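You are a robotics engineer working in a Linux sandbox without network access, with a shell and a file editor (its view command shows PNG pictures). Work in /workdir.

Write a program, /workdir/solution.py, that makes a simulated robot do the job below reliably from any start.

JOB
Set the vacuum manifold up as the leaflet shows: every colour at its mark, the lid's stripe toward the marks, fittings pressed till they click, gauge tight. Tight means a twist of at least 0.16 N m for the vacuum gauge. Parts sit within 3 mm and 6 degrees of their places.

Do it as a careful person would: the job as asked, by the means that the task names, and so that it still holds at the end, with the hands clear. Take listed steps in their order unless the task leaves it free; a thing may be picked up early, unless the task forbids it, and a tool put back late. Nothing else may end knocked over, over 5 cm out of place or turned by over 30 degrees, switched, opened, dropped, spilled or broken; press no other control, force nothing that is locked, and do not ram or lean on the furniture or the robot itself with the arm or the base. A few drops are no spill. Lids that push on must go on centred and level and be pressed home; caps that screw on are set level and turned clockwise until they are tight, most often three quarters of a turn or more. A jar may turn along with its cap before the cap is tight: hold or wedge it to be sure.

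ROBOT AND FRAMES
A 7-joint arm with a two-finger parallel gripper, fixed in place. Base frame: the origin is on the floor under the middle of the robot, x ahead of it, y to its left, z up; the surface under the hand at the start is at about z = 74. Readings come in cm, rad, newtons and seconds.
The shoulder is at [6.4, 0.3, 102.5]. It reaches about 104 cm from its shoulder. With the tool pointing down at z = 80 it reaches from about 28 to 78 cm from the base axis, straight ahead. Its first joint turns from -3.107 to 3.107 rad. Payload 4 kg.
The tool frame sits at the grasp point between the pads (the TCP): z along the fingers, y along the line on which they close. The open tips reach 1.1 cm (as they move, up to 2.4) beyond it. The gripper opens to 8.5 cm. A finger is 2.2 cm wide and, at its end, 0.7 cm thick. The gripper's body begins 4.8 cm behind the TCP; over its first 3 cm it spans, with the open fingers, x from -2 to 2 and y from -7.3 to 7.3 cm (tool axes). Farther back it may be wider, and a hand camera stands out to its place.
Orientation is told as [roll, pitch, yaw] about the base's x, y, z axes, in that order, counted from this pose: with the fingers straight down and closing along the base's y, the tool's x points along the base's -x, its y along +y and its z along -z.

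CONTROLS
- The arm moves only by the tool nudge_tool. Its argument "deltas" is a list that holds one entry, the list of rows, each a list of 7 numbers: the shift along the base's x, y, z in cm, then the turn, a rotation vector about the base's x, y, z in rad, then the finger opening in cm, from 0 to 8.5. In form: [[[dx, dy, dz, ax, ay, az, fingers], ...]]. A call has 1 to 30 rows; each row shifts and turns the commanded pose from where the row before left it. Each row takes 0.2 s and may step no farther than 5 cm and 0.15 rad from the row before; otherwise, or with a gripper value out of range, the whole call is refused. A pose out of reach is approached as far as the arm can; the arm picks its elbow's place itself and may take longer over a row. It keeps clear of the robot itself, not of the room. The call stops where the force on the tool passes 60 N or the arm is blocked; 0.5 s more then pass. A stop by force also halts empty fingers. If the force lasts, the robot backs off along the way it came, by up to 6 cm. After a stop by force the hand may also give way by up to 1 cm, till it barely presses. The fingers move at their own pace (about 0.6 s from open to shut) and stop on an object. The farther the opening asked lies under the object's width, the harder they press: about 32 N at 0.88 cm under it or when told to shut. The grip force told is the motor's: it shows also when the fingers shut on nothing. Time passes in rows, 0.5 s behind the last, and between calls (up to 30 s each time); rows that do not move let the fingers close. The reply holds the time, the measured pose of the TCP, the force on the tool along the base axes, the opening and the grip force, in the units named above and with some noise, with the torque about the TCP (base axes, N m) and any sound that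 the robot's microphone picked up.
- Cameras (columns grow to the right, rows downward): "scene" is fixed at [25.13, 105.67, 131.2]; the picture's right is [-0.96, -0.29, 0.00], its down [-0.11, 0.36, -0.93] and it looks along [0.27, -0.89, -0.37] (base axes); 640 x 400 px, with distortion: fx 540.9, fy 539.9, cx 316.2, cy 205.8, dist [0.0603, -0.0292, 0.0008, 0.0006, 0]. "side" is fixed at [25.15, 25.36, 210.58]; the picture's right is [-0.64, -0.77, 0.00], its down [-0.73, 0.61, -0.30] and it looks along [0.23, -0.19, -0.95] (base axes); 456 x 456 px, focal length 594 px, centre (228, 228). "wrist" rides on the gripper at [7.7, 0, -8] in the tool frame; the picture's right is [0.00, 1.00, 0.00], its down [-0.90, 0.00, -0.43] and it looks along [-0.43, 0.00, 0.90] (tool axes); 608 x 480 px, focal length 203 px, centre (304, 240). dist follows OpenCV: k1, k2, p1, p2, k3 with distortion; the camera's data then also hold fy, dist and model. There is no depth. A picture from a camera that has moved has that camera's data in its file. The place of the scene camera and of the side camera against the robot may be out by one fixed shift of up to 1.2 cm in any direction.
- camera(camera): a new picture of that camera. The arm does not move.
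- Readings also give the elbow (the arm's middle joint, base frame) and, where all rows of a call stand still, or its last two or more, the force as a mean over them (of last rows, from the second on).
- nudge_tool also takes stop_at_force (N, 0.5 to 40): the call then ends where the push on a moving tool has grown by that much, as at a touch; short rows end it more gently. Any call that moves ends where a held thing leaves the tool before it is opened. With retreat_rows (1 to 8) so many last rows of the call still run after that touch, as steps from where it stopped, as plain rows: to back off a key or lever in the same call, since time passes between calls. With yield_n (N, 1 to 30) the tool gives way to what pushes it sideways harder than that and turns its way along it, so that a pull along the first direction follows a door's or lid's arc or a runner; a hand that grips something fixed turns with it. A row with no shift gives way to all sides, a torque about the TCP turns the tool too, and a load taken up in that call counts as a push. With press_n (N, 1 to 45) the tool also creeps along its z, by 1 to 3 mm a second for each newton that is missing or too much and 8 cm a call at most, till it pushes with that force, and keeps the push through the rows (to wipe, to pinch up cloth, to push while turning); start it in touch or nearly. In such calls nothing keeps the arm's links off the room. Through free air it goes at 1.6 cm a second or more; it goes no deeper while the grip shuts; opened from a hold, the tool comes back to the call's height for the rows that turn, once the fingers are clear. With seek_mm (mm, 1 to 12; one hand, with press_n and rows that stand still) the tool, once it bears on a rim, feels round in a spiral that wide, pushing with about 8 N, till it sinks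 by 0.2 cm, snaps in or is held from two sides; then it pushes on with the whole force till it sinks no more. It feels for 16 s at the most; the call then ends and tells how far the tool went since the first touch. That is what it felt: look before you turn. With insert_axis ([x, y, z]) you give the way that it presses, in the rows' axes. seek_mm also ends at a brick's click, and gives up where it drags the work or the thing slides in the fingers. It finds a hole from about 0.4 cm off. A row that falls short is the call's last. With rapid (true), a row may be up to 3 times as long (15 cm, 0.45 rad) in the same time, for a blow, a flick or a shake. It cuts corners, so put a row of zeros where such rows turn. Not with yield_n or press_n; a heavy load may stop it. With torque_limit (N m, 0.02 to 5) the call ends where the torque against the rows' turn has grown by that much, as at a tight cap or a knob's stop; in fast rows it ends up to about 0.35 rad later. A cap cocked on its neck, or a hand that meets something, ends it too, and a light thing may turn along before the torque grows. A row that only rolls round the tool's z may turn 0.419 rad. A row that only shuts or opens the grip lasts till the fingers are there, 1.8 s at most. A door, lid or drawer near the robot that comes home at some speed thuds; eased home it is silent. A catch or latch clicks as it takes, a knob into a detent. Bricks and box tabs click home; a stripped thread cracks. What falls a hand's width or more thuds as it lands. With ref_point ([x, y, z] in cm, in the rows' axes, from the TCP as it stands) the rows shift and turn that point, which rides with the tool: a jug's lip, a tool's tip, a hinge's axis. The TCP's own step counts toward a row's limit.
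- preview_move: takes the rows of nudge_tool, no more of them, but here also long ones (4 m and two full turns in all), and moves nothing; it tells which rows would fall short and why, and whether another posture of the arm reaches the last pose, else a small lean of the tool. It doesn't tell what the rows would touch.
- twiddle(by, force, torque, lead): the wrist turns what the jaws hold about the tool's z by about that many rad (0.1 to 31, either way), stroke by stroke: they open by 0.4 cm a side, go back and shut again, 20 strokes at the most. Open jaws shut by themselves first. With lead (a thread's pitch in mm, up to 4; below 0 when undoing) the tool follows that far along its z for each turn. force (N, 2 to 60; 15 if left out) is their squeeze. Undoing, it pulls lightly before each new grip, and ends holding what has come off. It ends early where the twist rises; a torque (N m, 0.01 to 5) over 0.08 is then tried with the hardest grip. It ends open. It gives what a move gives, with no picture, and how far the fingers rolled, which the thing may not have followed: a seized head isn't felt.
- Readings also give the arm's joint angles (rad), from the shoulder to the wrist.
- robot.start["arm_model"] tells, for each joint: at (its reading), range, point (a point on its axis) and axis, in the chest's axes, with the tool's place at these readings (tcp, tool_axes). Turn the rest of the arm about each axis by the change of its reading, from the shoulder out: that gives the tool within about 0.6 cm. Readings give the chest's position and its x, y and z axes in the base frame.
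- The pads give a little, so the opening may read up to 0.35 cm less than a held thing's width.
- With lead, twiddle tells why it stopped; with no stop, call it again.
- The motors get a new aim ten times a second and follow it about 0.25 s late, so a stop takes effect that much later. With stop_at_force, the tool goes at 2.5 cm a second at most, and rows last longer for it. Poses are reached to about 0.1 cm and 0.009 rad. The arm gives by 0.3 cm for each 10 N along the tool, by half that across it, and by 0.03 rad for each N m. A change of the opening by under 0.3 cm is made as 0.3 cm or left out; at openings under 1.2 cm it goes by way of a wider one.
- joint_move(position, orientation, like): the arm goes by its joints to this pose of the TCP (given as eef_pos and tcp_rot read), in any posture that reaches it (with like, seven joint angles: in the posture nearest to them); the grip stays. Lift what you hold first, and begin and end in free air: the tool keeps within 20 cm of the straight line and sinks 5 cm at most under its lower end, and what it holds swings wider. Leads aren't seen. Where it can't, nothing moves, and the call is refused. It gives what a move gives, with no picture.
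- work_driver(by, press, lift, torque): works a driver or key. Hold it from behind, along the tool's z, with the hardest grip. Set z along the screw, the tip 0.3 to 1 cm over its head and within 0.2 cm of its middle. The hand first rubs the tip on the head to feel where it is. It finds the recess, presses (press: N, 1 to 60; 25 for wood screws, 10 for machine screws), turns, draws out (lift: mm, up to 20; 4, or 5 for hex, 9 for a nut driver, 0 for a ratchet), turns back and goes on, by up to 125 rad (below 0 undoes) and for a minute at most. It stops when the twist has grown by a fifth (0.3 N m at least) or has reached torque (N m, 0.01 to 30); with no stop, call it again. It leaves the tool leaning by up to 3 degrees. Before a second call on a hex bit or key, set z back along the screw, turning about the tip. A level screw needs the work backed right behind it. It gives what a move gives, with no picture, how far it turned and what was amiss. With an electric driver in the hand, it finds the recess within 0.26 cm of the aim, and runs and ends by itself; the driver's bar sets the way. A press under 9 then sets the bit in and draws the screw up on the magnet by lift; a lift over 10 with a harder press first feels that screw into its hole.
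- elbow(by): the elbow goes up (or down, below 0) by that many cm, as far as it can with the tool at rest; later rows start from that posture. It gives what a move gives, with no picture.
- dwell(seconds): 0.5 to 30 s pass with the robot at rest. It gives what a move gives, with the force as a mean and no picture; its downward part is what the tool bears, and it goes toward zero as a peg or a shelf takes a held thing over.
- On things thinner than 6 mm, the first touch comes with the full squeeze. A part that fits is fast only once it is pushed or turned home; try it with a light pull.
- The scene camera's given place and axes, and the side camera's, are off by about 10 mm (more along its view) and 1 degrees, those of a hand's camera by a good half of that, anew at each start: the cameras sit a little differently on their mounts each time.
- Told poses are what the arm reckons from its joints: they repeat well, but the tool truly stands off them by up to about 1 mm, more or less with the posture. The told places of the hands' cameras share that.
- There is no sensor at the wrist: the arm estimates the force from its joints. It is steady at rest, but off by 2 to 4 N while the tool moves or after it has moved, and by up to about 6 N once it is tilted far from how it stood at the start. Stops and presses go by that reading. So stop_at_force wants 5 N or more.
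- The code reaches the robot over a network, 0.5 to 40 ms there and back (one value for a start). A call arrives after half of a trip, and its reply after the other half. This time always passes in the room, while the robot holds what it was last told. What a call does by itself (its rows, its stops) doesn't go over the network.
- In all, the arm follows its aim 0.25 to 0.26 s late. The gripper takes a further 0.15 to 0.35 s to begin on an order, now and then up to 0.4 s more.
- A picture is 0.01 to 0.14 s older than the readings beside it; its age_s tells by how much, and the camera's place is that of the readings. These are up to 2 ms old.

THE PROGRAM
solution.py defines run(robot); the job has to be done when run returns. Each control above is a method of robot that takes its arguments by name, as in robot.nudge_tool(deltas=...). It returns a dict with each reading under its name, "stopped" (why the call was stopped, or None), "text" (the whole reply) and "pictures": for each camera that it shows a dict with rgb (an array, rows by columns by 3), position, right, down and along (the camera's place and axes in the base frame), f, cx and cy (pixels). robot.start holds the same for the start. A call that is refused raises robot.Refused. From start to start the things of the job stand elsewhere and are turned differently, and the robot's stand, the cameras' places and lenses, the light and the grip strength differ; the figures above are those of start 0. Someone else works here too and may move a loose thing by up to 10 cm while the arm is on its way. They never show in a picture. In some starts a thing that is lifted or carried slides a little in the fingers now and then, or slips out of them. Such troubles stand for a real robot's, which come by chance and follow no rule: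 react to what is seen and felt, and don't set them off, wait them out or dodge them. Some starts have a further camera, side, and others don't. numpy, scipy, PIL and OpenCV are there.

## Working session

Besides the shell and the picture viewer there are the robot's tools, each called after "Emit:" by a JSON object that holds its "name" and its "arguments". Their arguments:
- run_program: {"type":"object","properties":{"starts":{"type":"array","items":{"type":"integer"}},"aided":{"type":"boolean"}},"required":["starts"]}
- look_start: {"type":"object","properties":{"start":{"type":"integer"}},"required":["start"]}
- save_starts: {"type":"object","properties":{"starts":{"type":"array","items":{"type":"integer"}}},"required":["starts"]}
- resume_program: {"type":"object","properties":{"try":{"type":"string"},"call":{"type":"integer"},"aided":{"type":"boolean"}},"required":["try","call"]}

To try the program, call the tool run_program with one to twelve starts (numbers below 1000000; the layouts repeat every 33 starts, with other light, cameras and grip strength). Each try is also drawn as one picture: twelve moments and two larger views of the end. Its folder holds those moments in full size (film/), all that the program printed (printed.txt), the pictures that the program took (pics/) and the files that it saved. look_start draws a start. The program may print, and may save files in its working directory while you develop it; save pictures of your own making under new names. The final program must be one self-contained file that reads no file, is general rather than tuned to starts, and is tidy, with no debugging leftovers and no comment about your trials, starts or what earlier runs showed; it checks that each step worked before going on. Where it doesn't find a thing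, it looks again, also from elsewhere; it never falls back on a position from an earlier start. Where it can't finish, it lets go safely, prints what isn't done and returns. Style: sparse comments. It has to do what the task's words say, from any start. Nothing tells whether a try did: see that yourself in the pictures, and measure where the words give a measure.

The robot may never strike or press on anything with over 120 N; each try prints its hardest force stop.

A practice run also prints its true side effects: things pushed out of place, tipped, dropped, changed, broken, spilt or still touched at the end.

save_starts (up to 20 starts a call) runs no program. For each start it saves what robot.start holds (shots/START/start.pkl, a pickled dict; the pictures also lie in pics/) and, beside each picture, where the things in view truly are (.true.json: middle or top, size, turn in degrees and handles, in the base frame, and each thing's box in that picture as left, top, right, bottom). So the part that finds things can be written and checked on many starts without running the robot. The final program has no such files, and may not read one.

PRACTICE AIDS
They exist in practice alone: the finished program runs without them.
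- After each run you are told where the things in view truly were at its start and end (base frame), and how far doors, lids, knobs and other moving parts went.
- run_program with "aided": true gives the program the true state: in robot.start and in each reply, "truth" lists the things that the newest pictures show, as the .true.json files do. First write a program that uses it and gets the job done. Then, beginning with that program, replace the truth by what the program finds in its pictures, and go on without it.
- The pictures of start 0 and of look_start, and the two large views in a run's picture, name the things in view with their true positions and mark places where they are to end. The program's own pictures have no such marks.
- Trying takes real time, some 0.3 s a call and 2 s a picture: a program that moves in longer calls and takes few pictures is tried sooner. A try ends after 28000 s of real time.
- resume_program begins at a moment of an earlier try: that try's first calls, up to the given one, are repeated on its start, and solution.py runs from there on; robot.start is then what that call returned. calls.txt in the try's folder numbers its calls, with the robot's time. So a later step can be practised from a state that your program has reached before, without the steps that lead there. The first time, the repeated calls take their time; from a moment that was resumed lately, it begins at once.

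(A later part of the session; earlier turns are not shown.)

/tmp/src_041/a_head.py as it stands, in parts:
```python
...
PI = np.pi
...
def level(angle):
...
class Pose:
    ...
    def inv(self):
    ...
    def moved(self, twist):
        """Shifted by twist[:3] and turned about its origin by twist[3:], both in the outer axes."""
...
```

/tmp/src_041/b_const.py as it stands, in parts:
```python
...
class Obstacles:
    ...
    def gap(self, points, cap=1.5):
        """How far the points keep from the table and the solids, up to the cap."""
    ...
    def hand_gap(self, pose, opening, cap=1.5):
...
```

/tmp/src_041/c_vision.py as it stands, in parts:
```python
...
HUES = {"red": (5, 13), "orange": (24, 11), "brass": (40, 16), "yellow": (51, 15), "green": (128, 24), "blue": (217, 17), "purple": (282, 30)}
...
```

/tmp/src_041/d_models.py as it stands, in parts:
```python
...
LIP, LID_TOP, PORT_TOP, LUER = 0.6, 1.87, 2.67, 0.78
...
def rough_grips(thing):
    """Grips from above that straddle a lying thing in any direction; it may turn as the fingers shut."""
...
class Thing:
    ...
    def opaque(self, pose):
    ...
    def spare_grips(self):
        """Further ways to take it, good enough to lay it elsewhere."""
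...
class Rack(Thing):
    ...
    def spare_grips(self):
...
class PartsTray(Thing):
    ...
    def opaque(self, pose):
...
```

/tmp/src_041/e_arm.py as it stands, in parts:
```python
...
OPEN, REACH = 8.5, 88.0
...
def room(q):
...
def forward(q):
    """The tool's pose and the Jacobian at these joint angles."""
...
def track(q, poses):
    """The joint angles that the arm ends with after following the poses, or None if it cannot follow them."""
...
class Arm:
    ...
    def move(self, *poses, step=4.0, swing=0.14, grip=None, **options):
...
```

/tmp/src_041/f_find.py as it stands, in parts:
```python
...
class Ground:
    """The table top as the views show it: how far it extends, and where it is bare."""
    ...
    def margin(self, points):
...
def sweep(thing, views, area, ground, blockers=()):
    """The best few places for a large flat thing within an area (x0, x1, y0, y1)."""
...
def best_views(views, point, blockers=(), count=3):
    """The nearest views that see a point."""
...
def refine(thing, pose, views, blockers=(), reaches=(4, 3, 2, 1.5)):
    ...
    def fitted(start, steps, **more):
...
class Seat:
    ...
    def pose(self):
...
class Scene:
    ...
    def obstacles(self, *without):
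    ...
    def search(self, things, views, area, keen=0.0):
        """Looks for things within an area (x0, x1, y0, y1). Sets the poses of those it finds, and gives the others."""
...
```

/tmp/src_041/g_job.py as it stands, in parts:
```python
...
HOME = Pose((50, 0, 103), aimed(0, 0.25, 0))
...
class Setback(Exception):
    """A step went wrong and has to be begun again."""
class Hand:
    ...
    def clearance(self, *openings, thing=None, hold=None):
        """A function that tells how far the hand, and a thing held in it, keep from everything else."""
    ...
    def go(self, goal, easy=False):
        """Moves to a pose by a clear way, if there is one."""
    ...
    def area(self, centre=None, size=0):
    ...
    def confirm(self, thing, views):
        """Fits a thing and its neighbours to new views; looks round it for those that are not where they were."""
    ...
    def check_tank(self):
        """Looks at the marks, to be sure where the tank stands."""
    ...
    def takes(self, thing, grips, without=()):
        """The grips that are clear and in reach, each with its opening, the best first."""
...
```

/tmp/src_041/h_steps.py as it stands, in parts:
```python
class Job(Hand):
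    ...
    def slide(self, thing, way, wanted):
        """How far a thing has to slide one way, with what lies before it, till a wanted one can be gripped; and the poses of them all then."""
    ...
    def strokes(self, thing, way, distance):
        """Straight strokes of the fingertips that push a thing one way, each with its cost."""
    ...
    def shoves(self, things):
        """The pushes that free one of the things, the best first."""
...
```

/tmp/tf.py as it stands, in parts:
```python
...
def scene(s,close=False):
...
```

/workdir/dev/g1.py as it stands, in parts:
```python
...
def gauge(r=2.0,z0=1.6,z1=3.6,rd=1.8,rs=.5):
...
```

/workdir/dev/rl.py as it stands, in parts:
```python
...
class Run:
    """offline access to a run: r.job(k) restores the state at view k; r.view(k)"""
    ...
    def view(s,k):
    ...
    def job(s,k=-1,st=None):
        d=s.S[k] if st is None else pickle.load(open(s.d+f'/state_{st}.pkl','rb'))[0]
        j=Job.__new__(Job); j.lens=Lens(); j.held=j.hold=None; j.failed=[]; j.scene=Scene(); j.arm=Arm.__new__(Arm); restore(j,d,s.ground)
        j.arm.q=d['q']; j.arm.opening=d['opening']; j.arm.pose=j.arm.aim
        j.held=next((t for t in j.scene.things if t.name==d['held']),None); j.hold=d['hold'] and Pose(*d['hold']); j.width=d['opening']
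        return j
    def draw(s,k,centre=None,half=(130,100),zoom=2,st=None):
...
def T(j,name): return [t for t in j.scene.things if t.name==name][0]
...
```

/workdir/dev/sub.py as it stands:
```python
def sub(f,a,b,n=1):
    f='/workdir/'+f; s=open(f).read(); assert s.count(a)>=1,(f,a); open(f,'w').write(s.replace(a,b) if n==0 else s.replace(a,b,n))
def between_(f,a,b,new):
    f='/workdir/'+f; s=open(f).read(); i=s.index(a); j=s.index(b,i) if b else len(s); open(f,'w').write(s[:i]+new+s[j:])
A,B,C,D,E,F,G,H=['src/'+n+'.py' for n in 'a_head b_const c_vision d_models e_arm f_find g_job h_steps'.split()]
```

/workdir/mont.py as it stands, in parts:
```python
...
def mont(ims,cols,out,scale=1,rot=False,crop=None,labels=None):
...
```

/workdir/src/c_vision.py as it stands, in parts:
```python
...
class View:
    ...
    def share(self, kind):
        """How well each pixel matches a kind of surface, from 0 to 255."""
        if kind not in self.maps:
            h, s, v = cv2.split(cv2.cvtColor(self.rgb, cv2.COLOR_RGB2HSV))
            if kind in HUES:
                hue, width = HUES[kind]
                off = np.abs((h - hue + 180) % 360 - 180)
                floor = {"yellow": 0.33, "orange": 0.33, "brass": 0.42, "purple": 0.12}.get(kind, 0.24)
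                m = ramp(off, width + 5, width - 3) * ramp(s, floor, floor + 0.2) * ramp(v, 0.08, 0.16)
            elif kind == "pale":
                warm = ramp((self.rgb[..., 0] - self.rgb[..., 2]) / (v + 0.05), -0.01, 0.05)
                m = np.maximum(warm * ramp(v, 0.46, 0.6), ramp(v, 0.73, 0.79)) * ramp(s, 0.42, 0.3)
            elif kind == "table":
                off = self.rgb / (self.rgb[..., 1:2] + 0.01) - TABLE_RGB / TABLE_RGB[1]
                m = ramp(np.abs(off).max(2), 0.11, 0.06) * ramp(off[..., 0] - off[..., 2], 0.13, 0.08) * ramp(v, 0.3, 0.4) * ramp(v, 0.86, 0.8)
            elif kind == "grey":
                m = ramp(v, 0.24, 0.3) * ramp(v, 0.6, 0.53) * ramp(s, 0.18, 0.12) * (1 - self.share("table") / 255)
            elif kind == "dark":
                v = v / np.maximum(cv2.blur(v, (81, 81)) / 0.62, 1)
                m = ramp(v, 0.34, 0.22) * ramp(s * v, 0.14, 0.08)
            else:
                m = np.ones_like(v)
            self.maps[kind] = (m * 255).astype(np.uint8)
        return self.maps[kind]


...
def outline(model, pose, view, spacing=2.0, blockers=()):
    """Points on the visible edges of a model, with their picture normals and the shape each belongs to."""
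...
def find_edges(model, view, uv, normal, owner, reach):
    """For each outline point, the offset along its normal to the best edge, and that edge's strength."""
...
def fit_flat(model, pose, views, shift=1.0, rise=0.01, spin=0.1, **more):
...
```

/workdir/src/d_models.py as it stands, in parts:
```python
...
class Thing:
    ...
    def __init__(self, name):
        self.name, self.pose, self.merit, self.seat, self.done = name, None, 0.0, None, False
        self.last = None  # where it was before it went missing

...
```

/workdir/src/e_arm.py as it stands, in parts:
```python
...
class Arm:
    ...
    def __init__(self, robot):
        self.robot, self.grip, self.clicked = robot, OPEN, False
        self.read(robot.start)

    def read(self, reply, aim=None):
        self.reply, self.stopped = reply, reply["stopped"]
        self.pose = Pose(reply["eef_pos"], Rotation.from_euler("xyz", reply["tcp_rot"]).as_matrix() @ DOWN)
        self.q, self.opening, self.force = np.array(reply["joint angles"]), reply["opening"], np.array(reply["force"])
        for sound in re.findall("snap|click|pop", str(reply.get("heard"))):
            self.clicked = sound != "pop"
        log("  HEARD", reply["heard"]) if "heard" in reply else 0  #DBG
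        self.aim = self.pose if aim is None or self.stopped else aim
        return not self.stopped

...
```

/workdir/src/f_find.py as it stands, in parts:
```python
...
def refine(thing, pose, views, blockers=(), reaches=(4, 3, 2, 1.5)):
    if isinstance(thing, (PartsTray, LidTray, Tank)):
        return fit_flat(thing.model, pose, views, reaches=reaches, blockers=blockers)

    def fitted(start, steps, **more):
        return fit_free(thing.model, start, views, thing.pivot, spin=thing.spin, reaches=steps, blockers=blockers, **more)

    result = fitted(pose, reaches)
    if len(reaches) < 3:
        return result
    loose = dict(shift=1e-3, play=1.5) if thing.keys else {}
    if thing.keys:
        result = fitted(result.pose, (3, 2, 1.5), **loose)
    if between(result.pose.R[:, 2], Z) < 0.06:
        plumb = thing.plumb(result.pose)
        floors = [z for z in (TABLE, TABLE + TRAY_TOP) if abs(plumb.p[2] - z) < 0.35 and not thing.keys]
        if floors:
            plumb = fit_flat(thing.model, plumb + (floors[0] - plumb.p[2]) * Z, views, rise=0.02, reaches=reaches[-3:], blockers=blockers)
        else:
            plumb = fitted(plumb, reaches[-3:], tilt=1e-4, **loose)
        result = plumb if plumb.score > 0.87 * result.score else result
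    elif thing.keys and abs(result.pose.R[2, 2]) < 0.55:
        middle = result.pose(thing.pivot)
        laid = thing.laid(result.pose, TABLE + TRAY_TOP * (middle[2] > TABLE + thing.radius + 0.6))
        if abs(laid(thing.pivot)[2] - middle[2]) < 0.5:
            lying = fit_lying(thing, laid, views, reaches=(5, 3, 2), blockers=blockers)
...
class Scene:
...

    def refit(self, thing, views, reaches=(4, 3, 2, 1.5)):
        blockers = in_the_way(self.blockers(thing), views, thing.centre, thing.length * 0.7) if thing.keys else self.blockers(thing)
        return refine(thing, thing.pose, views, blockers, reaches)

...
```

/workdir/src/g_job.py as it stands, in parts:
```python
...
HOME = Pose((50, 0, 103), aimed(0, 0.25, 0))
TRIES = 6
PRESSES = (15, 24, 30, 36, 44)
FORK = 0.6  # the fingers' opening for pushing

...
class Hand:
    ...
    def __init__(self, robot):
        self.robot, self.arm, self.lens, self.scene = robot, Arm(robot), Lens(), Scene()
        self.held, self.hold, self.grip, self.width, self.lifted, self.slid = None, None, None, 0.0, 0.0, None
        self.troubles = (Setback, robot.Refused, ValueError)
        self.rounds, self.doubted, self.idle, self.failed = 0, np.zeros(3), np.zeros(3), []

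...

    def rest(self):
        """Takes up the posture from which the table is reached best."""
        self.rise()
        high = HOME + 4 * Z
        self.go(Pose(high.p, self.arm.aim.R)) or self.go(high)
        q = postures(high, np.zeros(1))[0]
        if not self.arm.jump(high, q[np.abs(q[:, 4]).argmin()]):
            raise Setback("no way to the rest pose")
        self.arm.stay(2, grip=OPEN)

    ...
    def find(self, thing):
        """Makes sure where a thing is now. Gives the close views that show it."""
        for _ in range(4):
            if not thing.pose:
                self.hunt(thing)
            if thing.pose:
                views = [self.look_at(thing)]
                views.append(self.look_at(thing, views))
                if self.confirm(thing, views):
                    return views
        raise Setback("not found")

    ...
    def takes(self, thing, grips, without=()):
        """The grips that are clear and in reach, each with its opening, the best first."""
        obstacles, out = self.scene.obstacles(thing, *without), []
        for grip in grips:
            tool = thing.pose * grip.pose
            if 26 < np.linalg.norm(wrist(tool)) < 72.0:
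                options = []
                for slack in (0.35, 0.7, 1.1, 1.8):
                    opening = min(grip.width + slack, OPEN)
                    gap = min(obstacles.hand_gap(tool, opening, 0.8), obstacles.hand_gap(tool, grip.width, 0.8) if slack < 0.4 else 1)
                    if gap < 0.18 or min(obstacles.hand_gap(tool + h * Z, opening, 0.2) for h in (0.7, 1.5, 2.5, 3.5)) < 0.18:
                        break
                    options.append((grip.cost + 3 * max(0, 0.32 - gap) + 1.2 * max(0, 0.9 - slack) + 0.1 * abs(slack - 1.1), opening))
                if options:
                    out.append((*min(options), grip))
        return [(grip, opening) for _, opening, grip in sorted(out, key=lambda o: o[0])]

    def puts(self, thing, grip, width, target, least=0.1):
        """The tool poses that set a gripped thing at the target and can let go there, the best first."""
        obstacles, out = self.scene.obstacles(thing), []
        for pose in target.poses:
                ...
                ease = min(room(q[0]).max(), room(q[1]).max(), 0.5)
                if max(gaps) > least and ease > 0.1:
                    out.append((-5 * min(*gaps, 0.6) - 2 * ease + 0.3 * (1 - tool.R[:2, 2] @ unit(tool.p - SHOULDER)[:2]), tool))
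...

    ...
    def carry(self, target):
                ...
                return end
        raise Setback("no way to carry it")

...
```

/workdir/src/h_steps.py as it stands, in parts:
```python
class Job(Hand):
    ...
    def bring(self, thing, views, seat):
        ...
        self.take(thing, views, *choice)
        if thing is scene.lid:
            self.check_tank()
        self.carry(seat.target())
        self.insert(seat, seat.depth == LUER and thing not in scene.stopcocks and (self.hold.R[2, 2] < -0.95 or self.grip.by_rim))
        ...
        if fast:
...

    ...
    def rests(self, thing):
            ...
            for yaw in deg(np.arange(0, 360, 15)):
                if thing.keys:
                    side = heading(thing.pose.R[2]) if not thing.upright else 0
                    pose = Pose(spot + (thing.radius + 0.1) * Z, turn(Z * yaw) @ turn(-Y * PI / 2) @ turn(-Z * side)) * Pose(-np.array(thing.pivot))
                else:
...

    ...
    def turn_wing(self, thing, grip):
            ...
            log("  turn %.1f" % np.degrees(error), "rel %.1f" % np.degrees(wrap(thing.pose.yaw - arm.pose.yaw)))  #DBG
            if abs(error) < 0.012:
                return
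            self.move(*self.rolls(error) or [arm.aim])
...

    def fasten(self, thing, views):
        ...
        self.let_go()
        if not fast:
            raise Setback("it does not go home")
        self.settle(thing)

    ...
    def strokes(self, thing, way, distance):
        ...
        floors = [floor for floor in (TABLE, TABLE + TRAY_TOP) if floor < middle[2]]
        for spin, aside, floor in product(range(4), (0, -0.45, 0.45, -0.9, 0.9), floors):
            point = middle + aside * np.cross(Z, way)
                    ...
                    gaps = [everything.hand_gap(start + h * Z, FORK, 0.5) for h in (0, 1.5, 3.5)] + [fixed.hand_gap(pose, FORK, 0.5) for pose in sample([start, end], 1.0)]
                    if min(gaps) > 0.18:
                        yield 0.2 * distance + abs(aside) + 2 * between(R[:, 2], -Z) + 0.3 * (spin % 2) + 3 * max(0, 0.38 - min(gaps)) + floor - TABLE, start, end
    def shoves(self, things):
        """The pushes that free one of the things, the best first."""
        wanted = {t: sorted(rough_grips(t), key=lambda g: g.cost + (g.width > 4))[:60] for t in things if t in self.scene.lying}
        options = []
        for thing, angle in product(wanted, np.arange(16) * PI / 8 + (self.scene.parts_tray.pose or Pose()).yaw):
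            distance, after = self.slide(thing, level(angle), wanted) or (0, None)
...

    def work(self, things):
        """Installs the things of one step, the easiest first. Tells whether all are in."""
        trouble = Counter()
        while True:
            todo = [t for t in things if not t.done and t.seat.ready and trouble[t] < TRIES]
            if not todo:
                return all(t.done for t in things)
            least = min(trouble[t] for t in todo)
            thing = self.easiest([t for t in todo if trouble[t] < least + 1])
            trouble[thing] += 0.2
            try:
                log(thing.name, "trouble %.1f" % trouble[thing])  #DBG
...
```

```bash
cd /workdir; grep -v "  look\| tap \|refit" runs/041_start50/log.txt | sed -n '/MARK yellow column/,/MARK blue column/p' | cut -c1-170 | head -60; grep -v "  look\| tap \|refit" runs/041_start54/log.txt | grep -B7 -A4 "no way\|not to be seen" | cut -c1-170
```

```text
 842  1381 MARK yellow column True real 1428
 842  1381 red column trouble 0.2
 847  1396   at [42.84 37.26 75.75] [0.03 1.   0.04] yaw -1.7 merit 0.70 seat [58.57 15.83 87.86]
 847  1396   hindered by ['green column']
 847  1396   shove ['red column', 'green column', 'blue column'] [43.4  46.59 77.69] [ 0.01 -4.3   0.  ]
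 852  1434   shoved [ 0.03 -0.08  0.04] [-0.1  0.8  0.8] None
 854  1436 blue column trouble 0.2
 859  1445   searched ['green column', 'blue column'] missing []
 863  1448   at [42.93 31.74 75.75] [ 0.01 -1.    0.04] yaw 0.5 merit 0.68 seat [55.69  2.95 87.86]
 863  1448   hindered by ['green column']
 863  1448   shove ['blue column', 'green column', 'red column'] [43.46 22.41 77.69] [-0.11 16.3   0.  ]
 869  1495   shoved [ 0.08 -0.03  0.07] [-1.4 -2.5 -0.1] None
 871  1497 red column trouble 0.4
 876  1503   searched ['red column', 'green column'] missing ['green column']
 880  1507   searched ['green column', 'blue column'] missing ['green column']
 880  1507   at [46.8  39.02 75.75] [-0.22  0.97  0.04] yaw 12.3 merit 0.50 seat [58.57 15.83 87.86]
 880  1507   hindered by []
 880  1507   SETBACK no grip
 882  1521 green column trouble 0.2
 887  1533   searched ['green column'] missing ['green column']
 897  1542   at [44.43 42.13 75.75] [ 0.26 -0.96  0.04] yaw 14.7 merit 0.64 seat [57.13  9.39 87.86]
 897  1542   hindered by ['red column', 'blue column']
 897  1542   shove ['green column', 'red column'] [45.34 32.92 77.69] [-0.03  5.3   0.  ]
 902  1584   shoved [ 0.02 -0.03 -0.01] [-0.7 -1.9  0.5] None
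 904  1586 blue column trouble 0.4
 910  1606   searched ['red column', 'green column'] missing []
 910  1606   at [42.43 47.31 75.75] [ 0.04 -1.    0.04] yaw 2.1 merit 0.58 seat [55.69  2.95 87.86]
 910  1606   hindered by ['green column']
 910  1606   SETBACK no grip
 912  1638 green column trouble 0.4
 916  1644   at [43.6  46.79 75.75] [ 0.26 -0.97  0.04] yaw 13.9 merit 0.63 seat [57.13  9.39 87.86]
 916  1644   hindered by ['red column', 'blue column']
 916  1644   SETBACK no grip
 918  1676 red column trouble 1.6
 922  1690   at [46.6  40.32 75.75] [-0.11  0.99  0.04] yaw 6.1 merit 0.55 seat [58.57 15.83 87.86]
 922  1690   hindered by ['green column']
 922  1690   SETBACK no grip
 924  1718 green column trouble 1.6
 928  1728   at [43.65 46.74 75.75] [ 0.26 -0.97  0.04] yaw 13.8 merit 0.60 seat [57.13  9.39 87.86]
 928  1728   hindered by ['red column', 'blue column']
 928  1728   SETBACK no grip
 930  1760 blue column trouble 1.6
 934  1765   at [42.49 47.19 75.75] [ 0.03 -1.    0.04] yaw 1.7 merit 0.59 seat [55.69  2.95 87.86]
 934  1765   hindered by ['green column']
 934  1765   SETBACK no grip
 936  1797 red column trouble 2.8
 940  1810   at [46.65 40.28 75.83] [-0.12  0.99 -0.01] yaw 6.9 merit 0.54 seat [58.57 15.83 87.86]
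 940  1810   hindered by ['green column']
 940  1810   SETBACK no grip
 942  1838 green column trouble 2.8
 946  1849   at [43.64 46.76 75.75] [ 0.26 -0.97  0.04] yaw 13.8 merit 0.61 seat [57.13  9.39 87.86]
 946  1849   hindered by ['red column', 'blue column']
 946  1849   SETBACK no grip
 948  1880 blue column trouble 2.8
 952  1887   at [42.49 47.22 75.75] [ 0.03 -1.    0.04] yaw 1.6 merit 0.57 seat [55.69  2.95 87.86]
 952  1887   grip cost 3.06 open 8.16 lean 0 [-0.05  1.15  3.61] axis [ 0.13 -0.99 -0.04] tried 1
 956  1911   last look 0.61 97 aside 0.16, all 0.62 [0.   0.01 0.  ]
 959  1914   at grip [ 0.06 -0.06  0.03] [ 0.6 -0.9  1. ] None
 960  1916   shut 7.07 of 7.06 34.8 [ 0.1 -0.8  1. ] None
 970  1934 blue column trouble 3.0
 453   824 plug trouble 0.2
 459   838   at [ 47.68 -22.73  75.58] [-0.71  0.7  -0.07] yaw 50.2 merit 0.81 seat [65.62  1.87 85.49]
 459   838   grip cost 1.73 open 3.00 lean 34 [ 1.7  -1.6   2.46] axis [ 0.87  0.   -0.5 ] tried 1
 463   843   last look 0.72 33 aside 0.17, all 0.73 [ 0.01 -0.03  0.17]
 466   847   at grip [-0.01  0.05  0.06] [-0.5  0.2  0.6] None
 467   848   shut 1.24 of 1.20 38.2 [-0.5  0.2  0.6] None
 470   850   hold firm 0.98 15 [-0.05 -0.    0.    0.   -0.    0.   -0.   -0.    0.    0.02] slid 0.99 [-0.06 -0.   -0.    0.   -0.   -0.    0.   -0.    0.    0.01]
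 470   850   SETBACK no way to carry it
 470   850    put_back
 479   861 red stopcock trouble 0.2
 488   886   at [53.96 27.25 75.66] [ 0.94 -0.35 -0.  ] yaw 69.3 merit 0.88 seat [64.46 11.71 85.49]
 488   886   grip cost 3.65 open 2.82 lean 0 [-0.68  2.    1.  ] axis [1. 0. 0.] tried 1
--
 736  1279 plug trouble 1.4
 745  1297   at [ 47.59 -22.66  75.47] [-0.71  0.7  -0.01] yaw 46.2 merit 0.72 seat [65.62  1.87 85.49]
 745  1297   grip cost 1.73 open 3.00 lean 31 [ 1.7  -1.6   2.46] axis [ 0.87 -0.   -0.5 ] tried 1
 749  1304   last look 0.70 32 aside 0.21, all 0.58 [ 0.03 -0.    0.2 ]
 752  1307   at grip [-0.01  0.07  0.03] [-0.4 -0.8 -0.1] None
 753  1308   shut 1.24 of 1.20 38.4 [ 0.2 -0.6  0. ] None
 756  1310   hold firm 0.87 15 [-0.07  0.02  0.   -0.    0.    0.    0.    0.    0.   -0.31] slid 0.96 [-0.11  0.01  0.01 -0.    0.05 -0.   -0.    0.    0.   -0.2 ]
 756  1310   SETBACK no way to carry it
 756  1310    put_back
 764  1320 plug trouble 2.6
 769  1325   at [ 47.7  -22.58  75.65] [-0.73  0.68 -0.  ] yaw 47.3 merit 0.79 seat [65.62  1.87 85.49]
 769  1325   grip cost 1.11 open 2.30 lean 30 [ 1.6  -1.51  2.44] axis [ 0.87 -0.   -0.5 ] tried 1
--
1034  1798   at grip [-0.02 -0.02  0.11] [ 1.2  0.9 -0.5] None
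1035  1799   shut 1.45 of 1.50 38.5 [1.4 0.4 0.1] None
1038  1801   hold firm 0.58 64 [ 0.02  0.   -0.   -0.   -0.    0.    0.    0.   -0.    0.14] slid 0.51 [ 0.11  0.01  0.03 -0.    0.21  0.   -0.    0.   -0.   -0.48]
1040  1806   hold firm 0.27 62 [ 0.06 -0.03  0.    0.   -0.    0.   -0.   -0.   -0.   -0.15] slid 0.33 [ 0.12  0.01  0.04 -0.    0.04  0.   -0.    0.    0.   -0.62]
1040  1806   sight parts tray 0.08 636 [-0.06 -0.05  0.02 -0.26]
1044  1818   tank 0.87 [-0.06  0.02 -0.  ]
1046  1821   sight parts tray 0.08 632 [ 0.02 -0.   -0.   -0.2 ]
1046  1821   SETBACK its place is not to be seen
1046  1821    put_back
1057  1842 green column trouble 0.4
1062  1852   searched ['parts tray', 'green column'] missing []
1062  1852   at [59.65 18.89 75.75] [0.34 0.94 0.04] yaw -18.9 merit 0.65 seat [65.23  5.15 87.86]
```

```bash
cd /workdir/dev; grep "  look" ../runs/041_start50/log.txt | awk '$1>=842 && $1<=952 {printf "%s:%s ",$1,$4}'; python3 - <<'E'
from rl import *
r=Run('041_start50')
ks=[k for k,d in enumerate(r.S) if d['calls'] in (847,863,897,916)]
print(ks)
mont([r.draw(k,T(r.job(k+1),'green column').centre,(150,115),2,k+1) for k in ks],2,'/workdir/v/a.png')
E
```

```text
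845:158 847:159 857:160 859:161 861:162 863:163 874:164 876:165 878:166 880:167 884:168 887:169 889:170 891:171 893:172 895:173 897:174 907:175 910:176 914:177 916:178 920:179 922:180 926:181 928:182 932:183 934:184 938:185 940:186 944:187 946:188 950:189 952:190 [159, 163, 174, 178]
```

View /workdir/v/a.png

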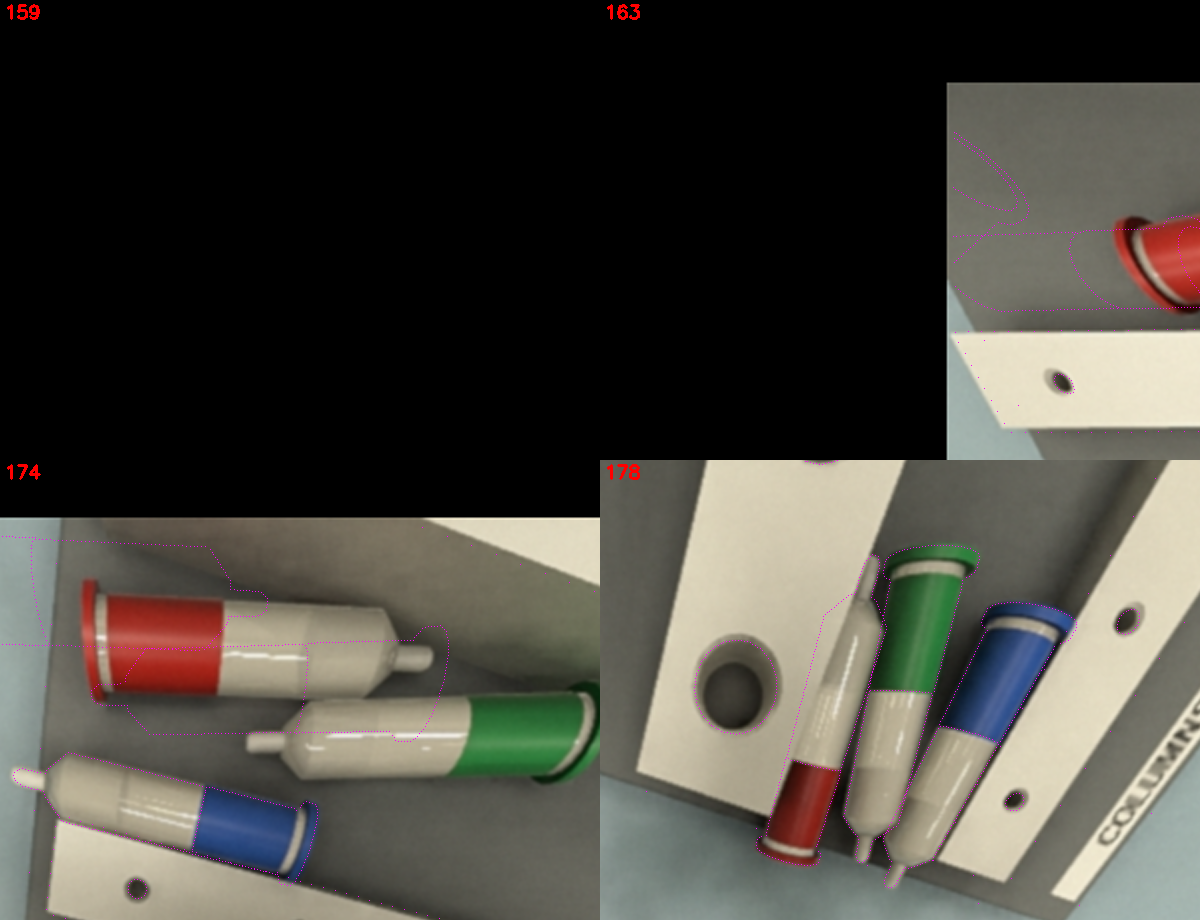

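```bash
cd /workdir/dev; cat > t_50.py <<'E'
from rl import *
import time
r=Run('041_start50')
for k in (179,):
  j=r.job(k); sc=j.scene
  print(sc.parts_tray.pose.p,np.degrees(sc.parts_tray.pose.yaw))
  wanted={t: sorted(rough_grips(t), key=lambda g: g.cost + (g.width > 4))[:60] for t in sc.lying}
  fixed=sc.obstacles(*sc.lying)
  for t in sc.lying:
    print(t.name,t.centre,'gap',fixed.gap(t.body+0.2*Z),'margin',sc.ground.margin(t.body).min(), [sc.ground.margin(t.body+d*Y).min().round(1) for d in (4,8,12)])
    ob=sc.obstacles(t); g=sorted([(ob.hand_gap(t.pose*g.pose,min(g.width+.35,8.5),.8),g.width,g.cost) for g in t.spare_grips()])[::-1]; print(np.array(g[:3]).tolist())
    for a in np.arange(16)*PI/8+sc.parts_tray.pose.yaw:
        s=j.slide(t,level(a),wanted)
        if s: print('  %.0f'%np.degrees(a),s[0],[u.name for u in s[1]],len(list(j.strokes(t,level(a),s[0]))))
E
python3 t_50.py
```

```text
[40.65 35.48 73.96] 0.029049098566332403
red column [46.06 44.75 75.79] gap -0.07301953301334807 margin 14.823868324471995 [np.float64(14.8), np.float64(14.8), np.float64(14.8)]
[[-0.03420473534628374, 7.001011223348691, 3.3500000000000005], [-0.04503453668436454, 7.001011223348684, 3.35], [-0.04875537758974691, 7.001011223348691, 3.6500000000000004]]
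green column [44.75 42.45 75.92] gap 0.4516977234100066 margin 13.198607017238743 [np.float64(13.2), np.float64(13.2), np.float64(13.2)]
[[0.06511333383085238, 7.013654518628783, 3.250000000000001], [0.04414632332173274, 7.05710214937244, 3.5088190451025216], [0.036218122228523414, 7.013654518628783, 3.6500000000000004]]
blue column [42.59 42.76 75.92] gap -0.10958181464347083 margin 11.706641156668134 [np.float64(11.7), np.float64(11.7), np.float64(11.7)]
[[0.17660262211746147, 7.013954043410607, 3.25], [0.17659110291344038, 7.0139540434106, 2.9500000000000006], [0.17658650615861227, 7.013954043410607, 2.95]]
```

```bash
cd /workdir; grep -h "HEARD" runs/0[2-4]*/log.txt | awk '{$1="";$2="";print}' | sort | uniq -c; grep -l "HEARD.*pop" runs/*/log.txt; for f in runs/03[3-6]*/replies.txt runs/04*/replies.txt; do grep -B1 "^[0-9]* joint_move" $f | grep -v "joint_move\|^--" | sed -E 's/.*eef_pos: \[[^,]*, [^,]*, ([0-9.]*)\].*/\1/' | awk -v f=$f '$1+0>60 && $1<102 {printf "%s ",$1}'; done; echo; cat runs/03[3-6]*/replies.txt runs/04*/replies.txt | grep -c "^[0-9]* joint_move"
```

```text
      4   HEARD pop
    342   HEARD snap
     18   HEARD thud
runs/027_start7/log.txt
runs/032_start12/log.txt
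runs/041_start47/log.txt
100.0 89.36 
155
```

```bash
cd /workdir/dev; python3 - <<'E'
from sub import *
sub(G,'''    def rest(self):''','''    def climb(self, height):
        """Works the hand upward, with small shifts and turns that keep the joints off their limits."""
        gap, q, way = self.clearance(self.arm.opening), self.arm.q, [self.arm.aim]
        while way[-1].p[2] < height:
            steps = [way[-1].moved(np.r_[2.5 * Z + 2.5 * shift, 0.15 * spin]) for shift in (0 * X, X, -X, Y, -Y) for spin in (0 * X, X, -X, Y, -Y, Z, -Z)]
            least = min(gap(way[-1]) - 0.05, 1.0)
            ends = [(end, pose) for pose in steps for end in [track(q, [pose])] if end is not None and gap(pose) > least]
            if not ends:
                break
            q, pose = max(ends, key=lambda e: min(room(e[0]), 0.6) + 0.3 * gap(e[1]) - 0.02 * np.linalg.norm(e[1].p - HOME.p))
            way.append(pose)
        self.move(*way)

    def rest(self):''')
sub(G,"self.go(Pose(high.p, self.arm.aim.R)) or self.go(high)\n","if not (self.go(Pose(high.p, self.arm.aim.R)) or self.go(high)):\n            self.climb(high.p[2])\n")
# margins
sub(G,"self.rounds, self.doubted, self.idle, self.failed = 0, np.zeros(3), np.zeros(3), []","self.rounds, self.doubted, self.idle, self.failed, self.margin = 0, np.zeros(3), np.zeros(3), [], MARGIN")
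sub(G,"TRIES = 6\n","TRIES = 6\nMARGIN = 0.18  # that the fingers keep from other things\n")
sub(G,"if gap < 0.18 or min(obstacles.hand_gap(tool + h * Z, opening, 0.2) for h in (0.7, 1.5, 2.5, 3.5)) < 0.18:","if gap < self.margin or min(obstacles.hand_gap(tool + h * Z, opening, 0.2) for h in (0.7, 1.5, 2.5, 3.5)) < self.margin:")
sub(H,"if min(gaps) > 0.18:","if min(gaps) > self.margin:")
sub(H,"(0, -0.45, 0.45, -0.9, 0.9), floors)","(0, -0.45, 0.45, -0.9, 0.9, -1.15, 1.15), floors)")
sub(H,"            trouble[thing] += 0.2\n","            self.margin = MARGIN * max(0, 1 - trouble[thing] // 1 / 3)\n            trouble[thing] += 0.2\n")
sub(H,'''        wanted = {t: sorted(rough_grips(t), key=lambda g: g.cost + (g.width > 4))[:60] for t in things if t in self.scene.lying}
        options = []
''','''        wanted, options = {}, []
        for thing in (t for t in things if t in self.scene.lying):
            grips = sorted(rough_grips(thing), key=lambda g: g.cost)
            wanted[thing] = [g for g in grips if g.width <= 4][:54] + [g for g in grips if 4 < g.width < OPEN - 1][:10]
''')
# carry
sub(G,"if max(gaps) > least and ease > 0.1:","if min(max(gaps), ease) > least:")
sub(G,'''        raise Setback("no way to carry it")''','''        self.failed.append(thing.pose * self.hold.inv())
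        raise Setback("no way to carry it")''')
# tray consistent with a thing lying at its bars
sub(F,'''    def refit(self, thing, views''','''    def give_way(self, thing):
        """Corrects a tray's pose by as much as a thing that lies beside one of its bars seems to sink into it."""
        for tray in (t for t in (self.parts_tray, self.lid_tray) if t.pose and thing in self.lying):
            depth = -Obstacles(tray.opaque(tray.pose), -99).gap(thing.body)
            for pose in (tray.pose * Pose(depth * way) for way in (X, -X, Y, -Y) if 0.03 < depth < 0.55):
                if Obstacles(tray.opaque(pose), -99).gap(thing.body) > -0.03:
                    tray.pose = pose
                    break

    def refit(self, thing, views''')
sub(G,'''                if self.confirm(thing, views):
                    return views''','''                if self.confirm(thing, views):
                    self.scene.give_way(thing)
                    return views''')
sub(F,'''        return fit_flat(thing.model, pose, views, reaches=reaches, blockers=blockers)
''','''        return fit_flat(thing.model, pose, views, reaches=reaches, blockers=blockers, play=0.5)
''')
# pop
sub(E,"self.robot, self.grip, self.clicked = robot, OPEN, False","self.robot, self.grip, self.clicked, self.popped = robot, OPEN, False, False")
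sub(E,'''            self.clicked = sound != "pop"
''','''            self.clicked, self.popped = sound != "pop", sound == "pop" or self.popped
''')
sub(D,"self.name, self.pose, self.merit, self.seat, self.done = name, None, 0.0, None, False","self.name, self.pose, self.merit, self.seat, self.done, self.was_done = name, None, 0.0, None, False, False")
sub(H,"            if abs(error) < 0.012:\n","            if abs(error) < (0.08 if thing.was_done else 0.012):\n")
sub(H,"        if not fast:\n","        if not (fast or thing.was_done):\n")
sub(H,"        if thing is scene.lid:\n            self.check_tank()\n","        thing.was_done = False\n        if thing is scene.lid:\n            self.check_tank()\n")
sub(H,'''    def work(self, things):''','''    def reopen(self):
        """The fittings that may have come loose with a pop; they are to be checked and pressed again."""
        mounted = [t for t in self.scene.things if t.done and t.seat.depth == LUER]
        topmost = [t for t in mounted if all(other.seat.parent is not t for other in mounted)]
        for thing in topmost:
            thing.done, thing.was_done = False, True
        self.arm.popped = False
        return topmost

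    def work(self, things):''')
sub(H,'''        while True:
            todo =''','''        while True:
            if self.arm.popped:
                things = list(dict.fromkeys(things + self.reopen()))
                trouble.update(dict.fromkeys(things, 0.5))
            todo =''')
E
sed -i 's/j.failed=\[\];/j.failed=[]; j.margin=0.18;/' rl.py
cat > t_climb.py <<'E'
from rl import *
import time
r=Run('041_start47'); j=r.job(133); j.arm.q=np.array([1.297, 1.841, 1.185, 2.498, -0.447, -0.929, -1.583]); j.arm.aim=j.arm.pose=forward(j.arm.q)[0]; j.arm.opening=8.5
def mv(*poses,**o):
    for p in poses: print(p.p,p.R[:,2])
j.move=mv; t=time.time(); j.climb(107); print(time.time()-t)
for k in (137,139,141,143,145):
    j=r.job(k); t=T(j,'purple stopcock'); vs=[r.view(k-1),r.view(k)]; j.confirm(t,vs); j.scene.give_way(t); print(j.scene.parts_tray.pose.p, len(j.takes(t,t.spare_grips())), len(j.shoves([t])))
r=Run('041_start50')
for k in (160,164,179):
    j=r.job(k); t0=time.time(); s=j.shoves(j.scene.lying); print(k,time.time()-t0,len(s),[(a.p,b.p-a.p,len(c)) for a,b,c in s[:2]])
E
python3 t_climb.py
```

```text
[56.04 -0.76 90.56] [ 0.95 -0.32 -0.02]
[56.04  1.74 93.06] [ 0.89 -0.46 -0.02]
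[56.04  4.24 95.56] [ 0.81 -0.59 -0.02]
[58.54  4.24 98.06] [ 0.71 -0.7  -0.02]
[ 58.54   6.74 100.56] [ 0.7  -0.7  -0.12]
[ 56.04   6.74 103.06] [ 0.59 -0.8  -0.12]
[ 56.04   4.24 105.56] [ 0.59 -0.8  -0.12]
[ 53.54   4.24 108.06] [ 0.56 -0.8  -0.21]
0.2862892150878906
[45.95 25.71 74.01] 8 14
[45.86 25.71 74.01] 8 14
[45.91 25.52 74.01] 8 14
[45.89 25.56 74.  ] 8 14
[45.94 25.51 74.  ] 8 14
160 25.037519454956055 60 [(array([43.53, 43.94, 77.69]), array([ 0. , -2.3,  0. ]), 3), (array([43.53, 43.94, 77.69]), array([ 0. , -2.3,  0. ]), 3)]
164 36.35955572128296 1575 [(array([40.11, 51.17, 76.64]), array([2.12, 0.89, 0.  ]), 1), (array([40.11, 51.17, 76.64]), array([2.12, 0.89, 0.  ]), 1)]
179 17.36749577522278 156 [(array([44.46, 38.18, 77.69]), array([-0. ,  9.3,  0. ]), 3), (array([44.46, 38.18, 77.69]), array([-0. ,  9.3,  0. ]), 3)]
```

```bash
cd /workdir/dev; cat > t_49.py <<'E'
from rl import *
import lib
r=Run('041_start49'); vs=[r.view(k) for k in range(11)]; j=r.job(11); sc=j.scene
sc.ground=Ground(vs); 
lid=sc.lid
poses=sweep(lid,vs,j.area(),sc.ground)
fits=[refine(lid,p,best_views(vs,p.p,count=4),(),(8,6,4,3,2)) for p in poses]
for p,f in zip(poses,fits): print(p.p,np.degrees(p.yaw),f.pose.p,np.degrees(f.pose.yaw),f.score,f.count)
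f=max(fits,key=merit); ims=[]
for v in best_views(vs,f.pose.p,count=4):
    ims.append(draw(v,[(lid.model,f.pose)],f.pose.p,(110,70),2.7))
    pts,uv,n,o=outline(lid.model,f.pose,v); off,s=find_edges(lid.model,v,uv,n,o,2)
    print([('%d %.2f %.2f'%((o==k).sum(),s[o==k].mean(),np.abs(off[o==k]).mean())) for k in np.unique(o)])
mont(ims,2,'/workdir/v/a.png')
lib.VERBOSE=1
sc.gauge.pose=None; print(sc.search([sc.gauge],vs,j.area(),0.08))
E
python3 t_49.py
```

```text
[ 63.74 -36.72  75.05] -90.0 [ 63.9  -36.62  75.06] -89.66947191092493 0.34059420850188954 1058
[ 63.74 -36.72  75.05] -85.0 [ 63.9  -36.62  75.06] -89.67272579064154 0.34066604220993374 1058
[ 63.74 -36.72  75.05] -95.0 [ 63.9  -36.62  75.06] -89.67374656481344 0.34115884313006334 1058
[ 64.24 -36.72  75.05] 90.0 [ 64.02 -36.46  75.24] 90.49247211965292 0.26066377191439716 1057
[ 64.24 -36.72  75.05] -80.0 [ 63.9  -36.61  75.06] -89.66295055903001 0.3402994511459384 1058
[54.24 56.28 75.05] -180.0 [54.24 56.28 75.05] -180.0 0.0 0
['140 0.31 0.70', '140 0.00 1.51', '8 0.00 0.88', '8 0.00 1.42', '8 0.00 1.11', '8 0.01 1.18', '8 0.01 1.12', '8 0.13 1.29']
['138 0.77 0.61', '136 0.56 0.53', '8 1.00 0.72', '8 1.00 0.62', '8 0.99 0.56', '8 0.99 0.49', '8 0.99 0.49', '8 0.99 0.41']
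['93 0.65 0.93', '77 0.53 0.80', '8 0.98 0.39', '8 0.96 0.56', '8 0.93 0.67', '8 0.67 1.04', '8 0.63 0.96', '8 0.65 1.00']
['90 0.47 0.79', '67 0.23 0.78', '8 0.97 0.57', '8 0.97 0.52', '8 0.90 0.83', '8 0.89 0.95']
FITS pale [[]]
FITS brass [[]]
FITS dark [[([49, -40, 77], '0.57 0.94 0.75')]]
[]
```

View /workdir/v/a.png

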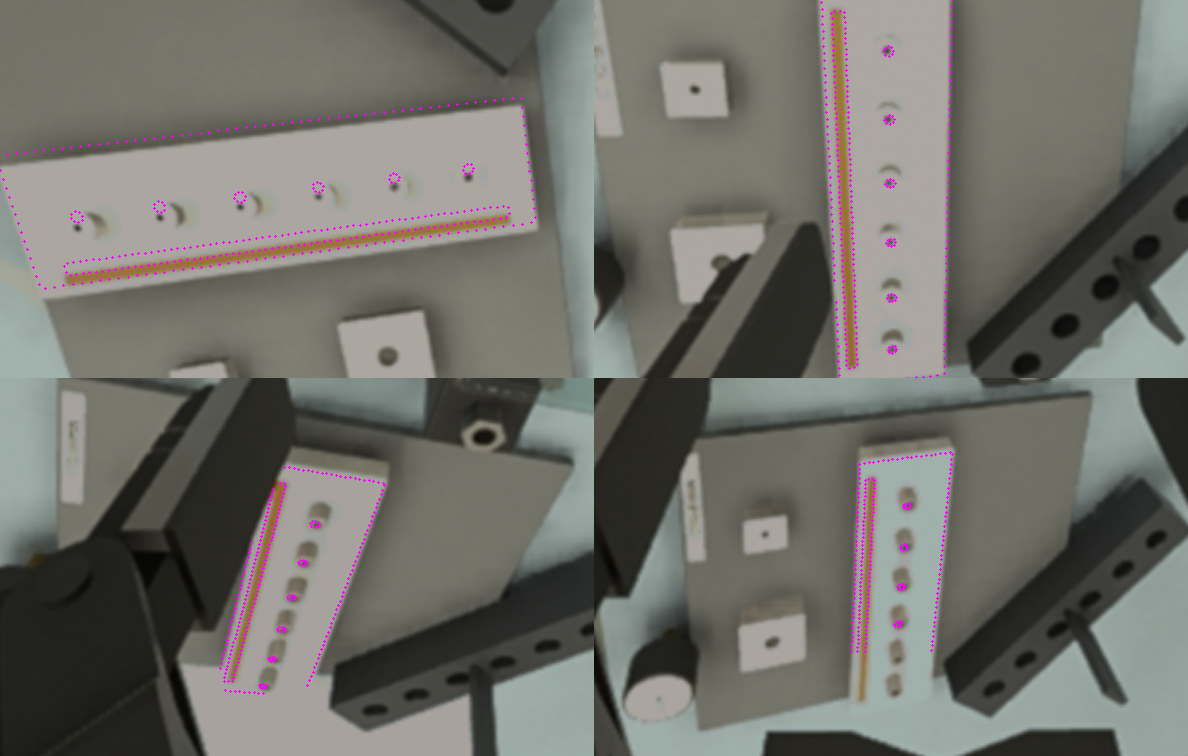

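```bash
cd /workdir/dev; python3 - <<'E'
from sub import *
sub(C,'''                hue, width = HUES[kind]
''','''                hue, width = (30, 15) if kind == "orange" and self.lens.burnt else HUES[kind]
''')
sub(F,'''    result = fitted(pose, reaches)
''','''    loose = dict(play=1.2) if isinstance(thing, Lid) else {}
    result = fitted(pose, reaches, **loose)
''')
sub(F,'''    loose = dict(shift=1e-3, play=1.5) if thing.keys else {}
    if thing.keys:
''','''    if thing.keys:
        loose = dict(shift=1e-3, play=1.5)
''')
sub(F,"views, rise=0.02, reaches=reaches[-3:], blockers=blockers)","views, rise=0.02, reaches=reaches[-3:], blockers=blockers, **loose)")
E
python3 t_49.py; (python3 sv.py 041_start49 041_start47 041_start50 > /tmp/a1 &  python3 sv.py 032_start22 040_start72 041_start51 >/tmp/a2; wait; cat /tmp/a1 /tmp/a2)
```

```text
[ 63.74 -36.72  75.05] -90.0 [ 63.78 -36.44  75.06] -89.40356804464221 0.6763517953961801 1051
[ 63.74 -36.72  75.05] -95.0 [ 63.78 -36.44  75.06] -89.40353087775647 0.6764506532270632 1051
[ 63.74 -36.72  75.05] -85.0 [ 63.78 -36.44  75.06] -89.40247534802731 0.674802839007578 1051
[ 64.24 -36.22  75.05] -80.0 [ 63.77 -36.44  75.06] -89.40412386921258 0.6755879654247653 1051
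[ 63.24 -37.72  75.05] -100.0 [ 63.78 -36.5   75.06] -89.40875515885219 0.6751530992180904 1050
[ 59.74 -36.72  75.05] 90.0 [ 58.72 -36.71  75.4 ] 90.877508740572 0.30097388120979396 1110
['140 0.22 1.06', '140 0.07 1.88', '8 0.32 0.92', '8 0.29 1.27', '8 0.32 0.87', '8 0.27 1.06', '8 0.10 1.05', '8 0.29 1.21']
['135 0.89 0.61', '137 0.95 0.55', '8 0.75 0.92', '8 0.97 0.92', '8 0.94 0.90', '8 0.96 0.84', '8 0.83 0.95', '8 0.95 0.79']
['90 0.47 1.11', '73 0.42 1.50', '8 0.32 1.22', '8 0.57 1.19', '8 0.57 0.92', '8 0.30 1.22', '8 0.48 1.23', '8 0.59 0.91']
['91 0.43 0.97', '68 0.29 1.54', '8 0.48 1.13', '8 0.64 0.97', '8 0.34 1.11', '8 0.51 1.02']
FITS pale [[]]
FITS brass [[]]
FITS dark [[([49, -40, 77], '0.57 0.94 0.75')]]
[]
burnt [0.93 1.   0.94] [84.24 -1.5  74.  ]
041_start49 24s yelCol 0.59 e0.93! | greCol 0.49 e0.57! | redSto 0.54 e0.44! | purSto NONE 261 MB
041_start47 34s lid 0.85 e0.41! | rac 0.45 315 MB
041_start50 31s  315 MB
burnt [0.94 1.   0.92] [79.68 -3.   74.  ]
032_start22 28s plu 0.60 e0.33! 310 MB
040_start72 30s yelSto 0.60 e0.41! 314 MB
041_start51 31s lid 0.90 e0.38! 314 MB
```

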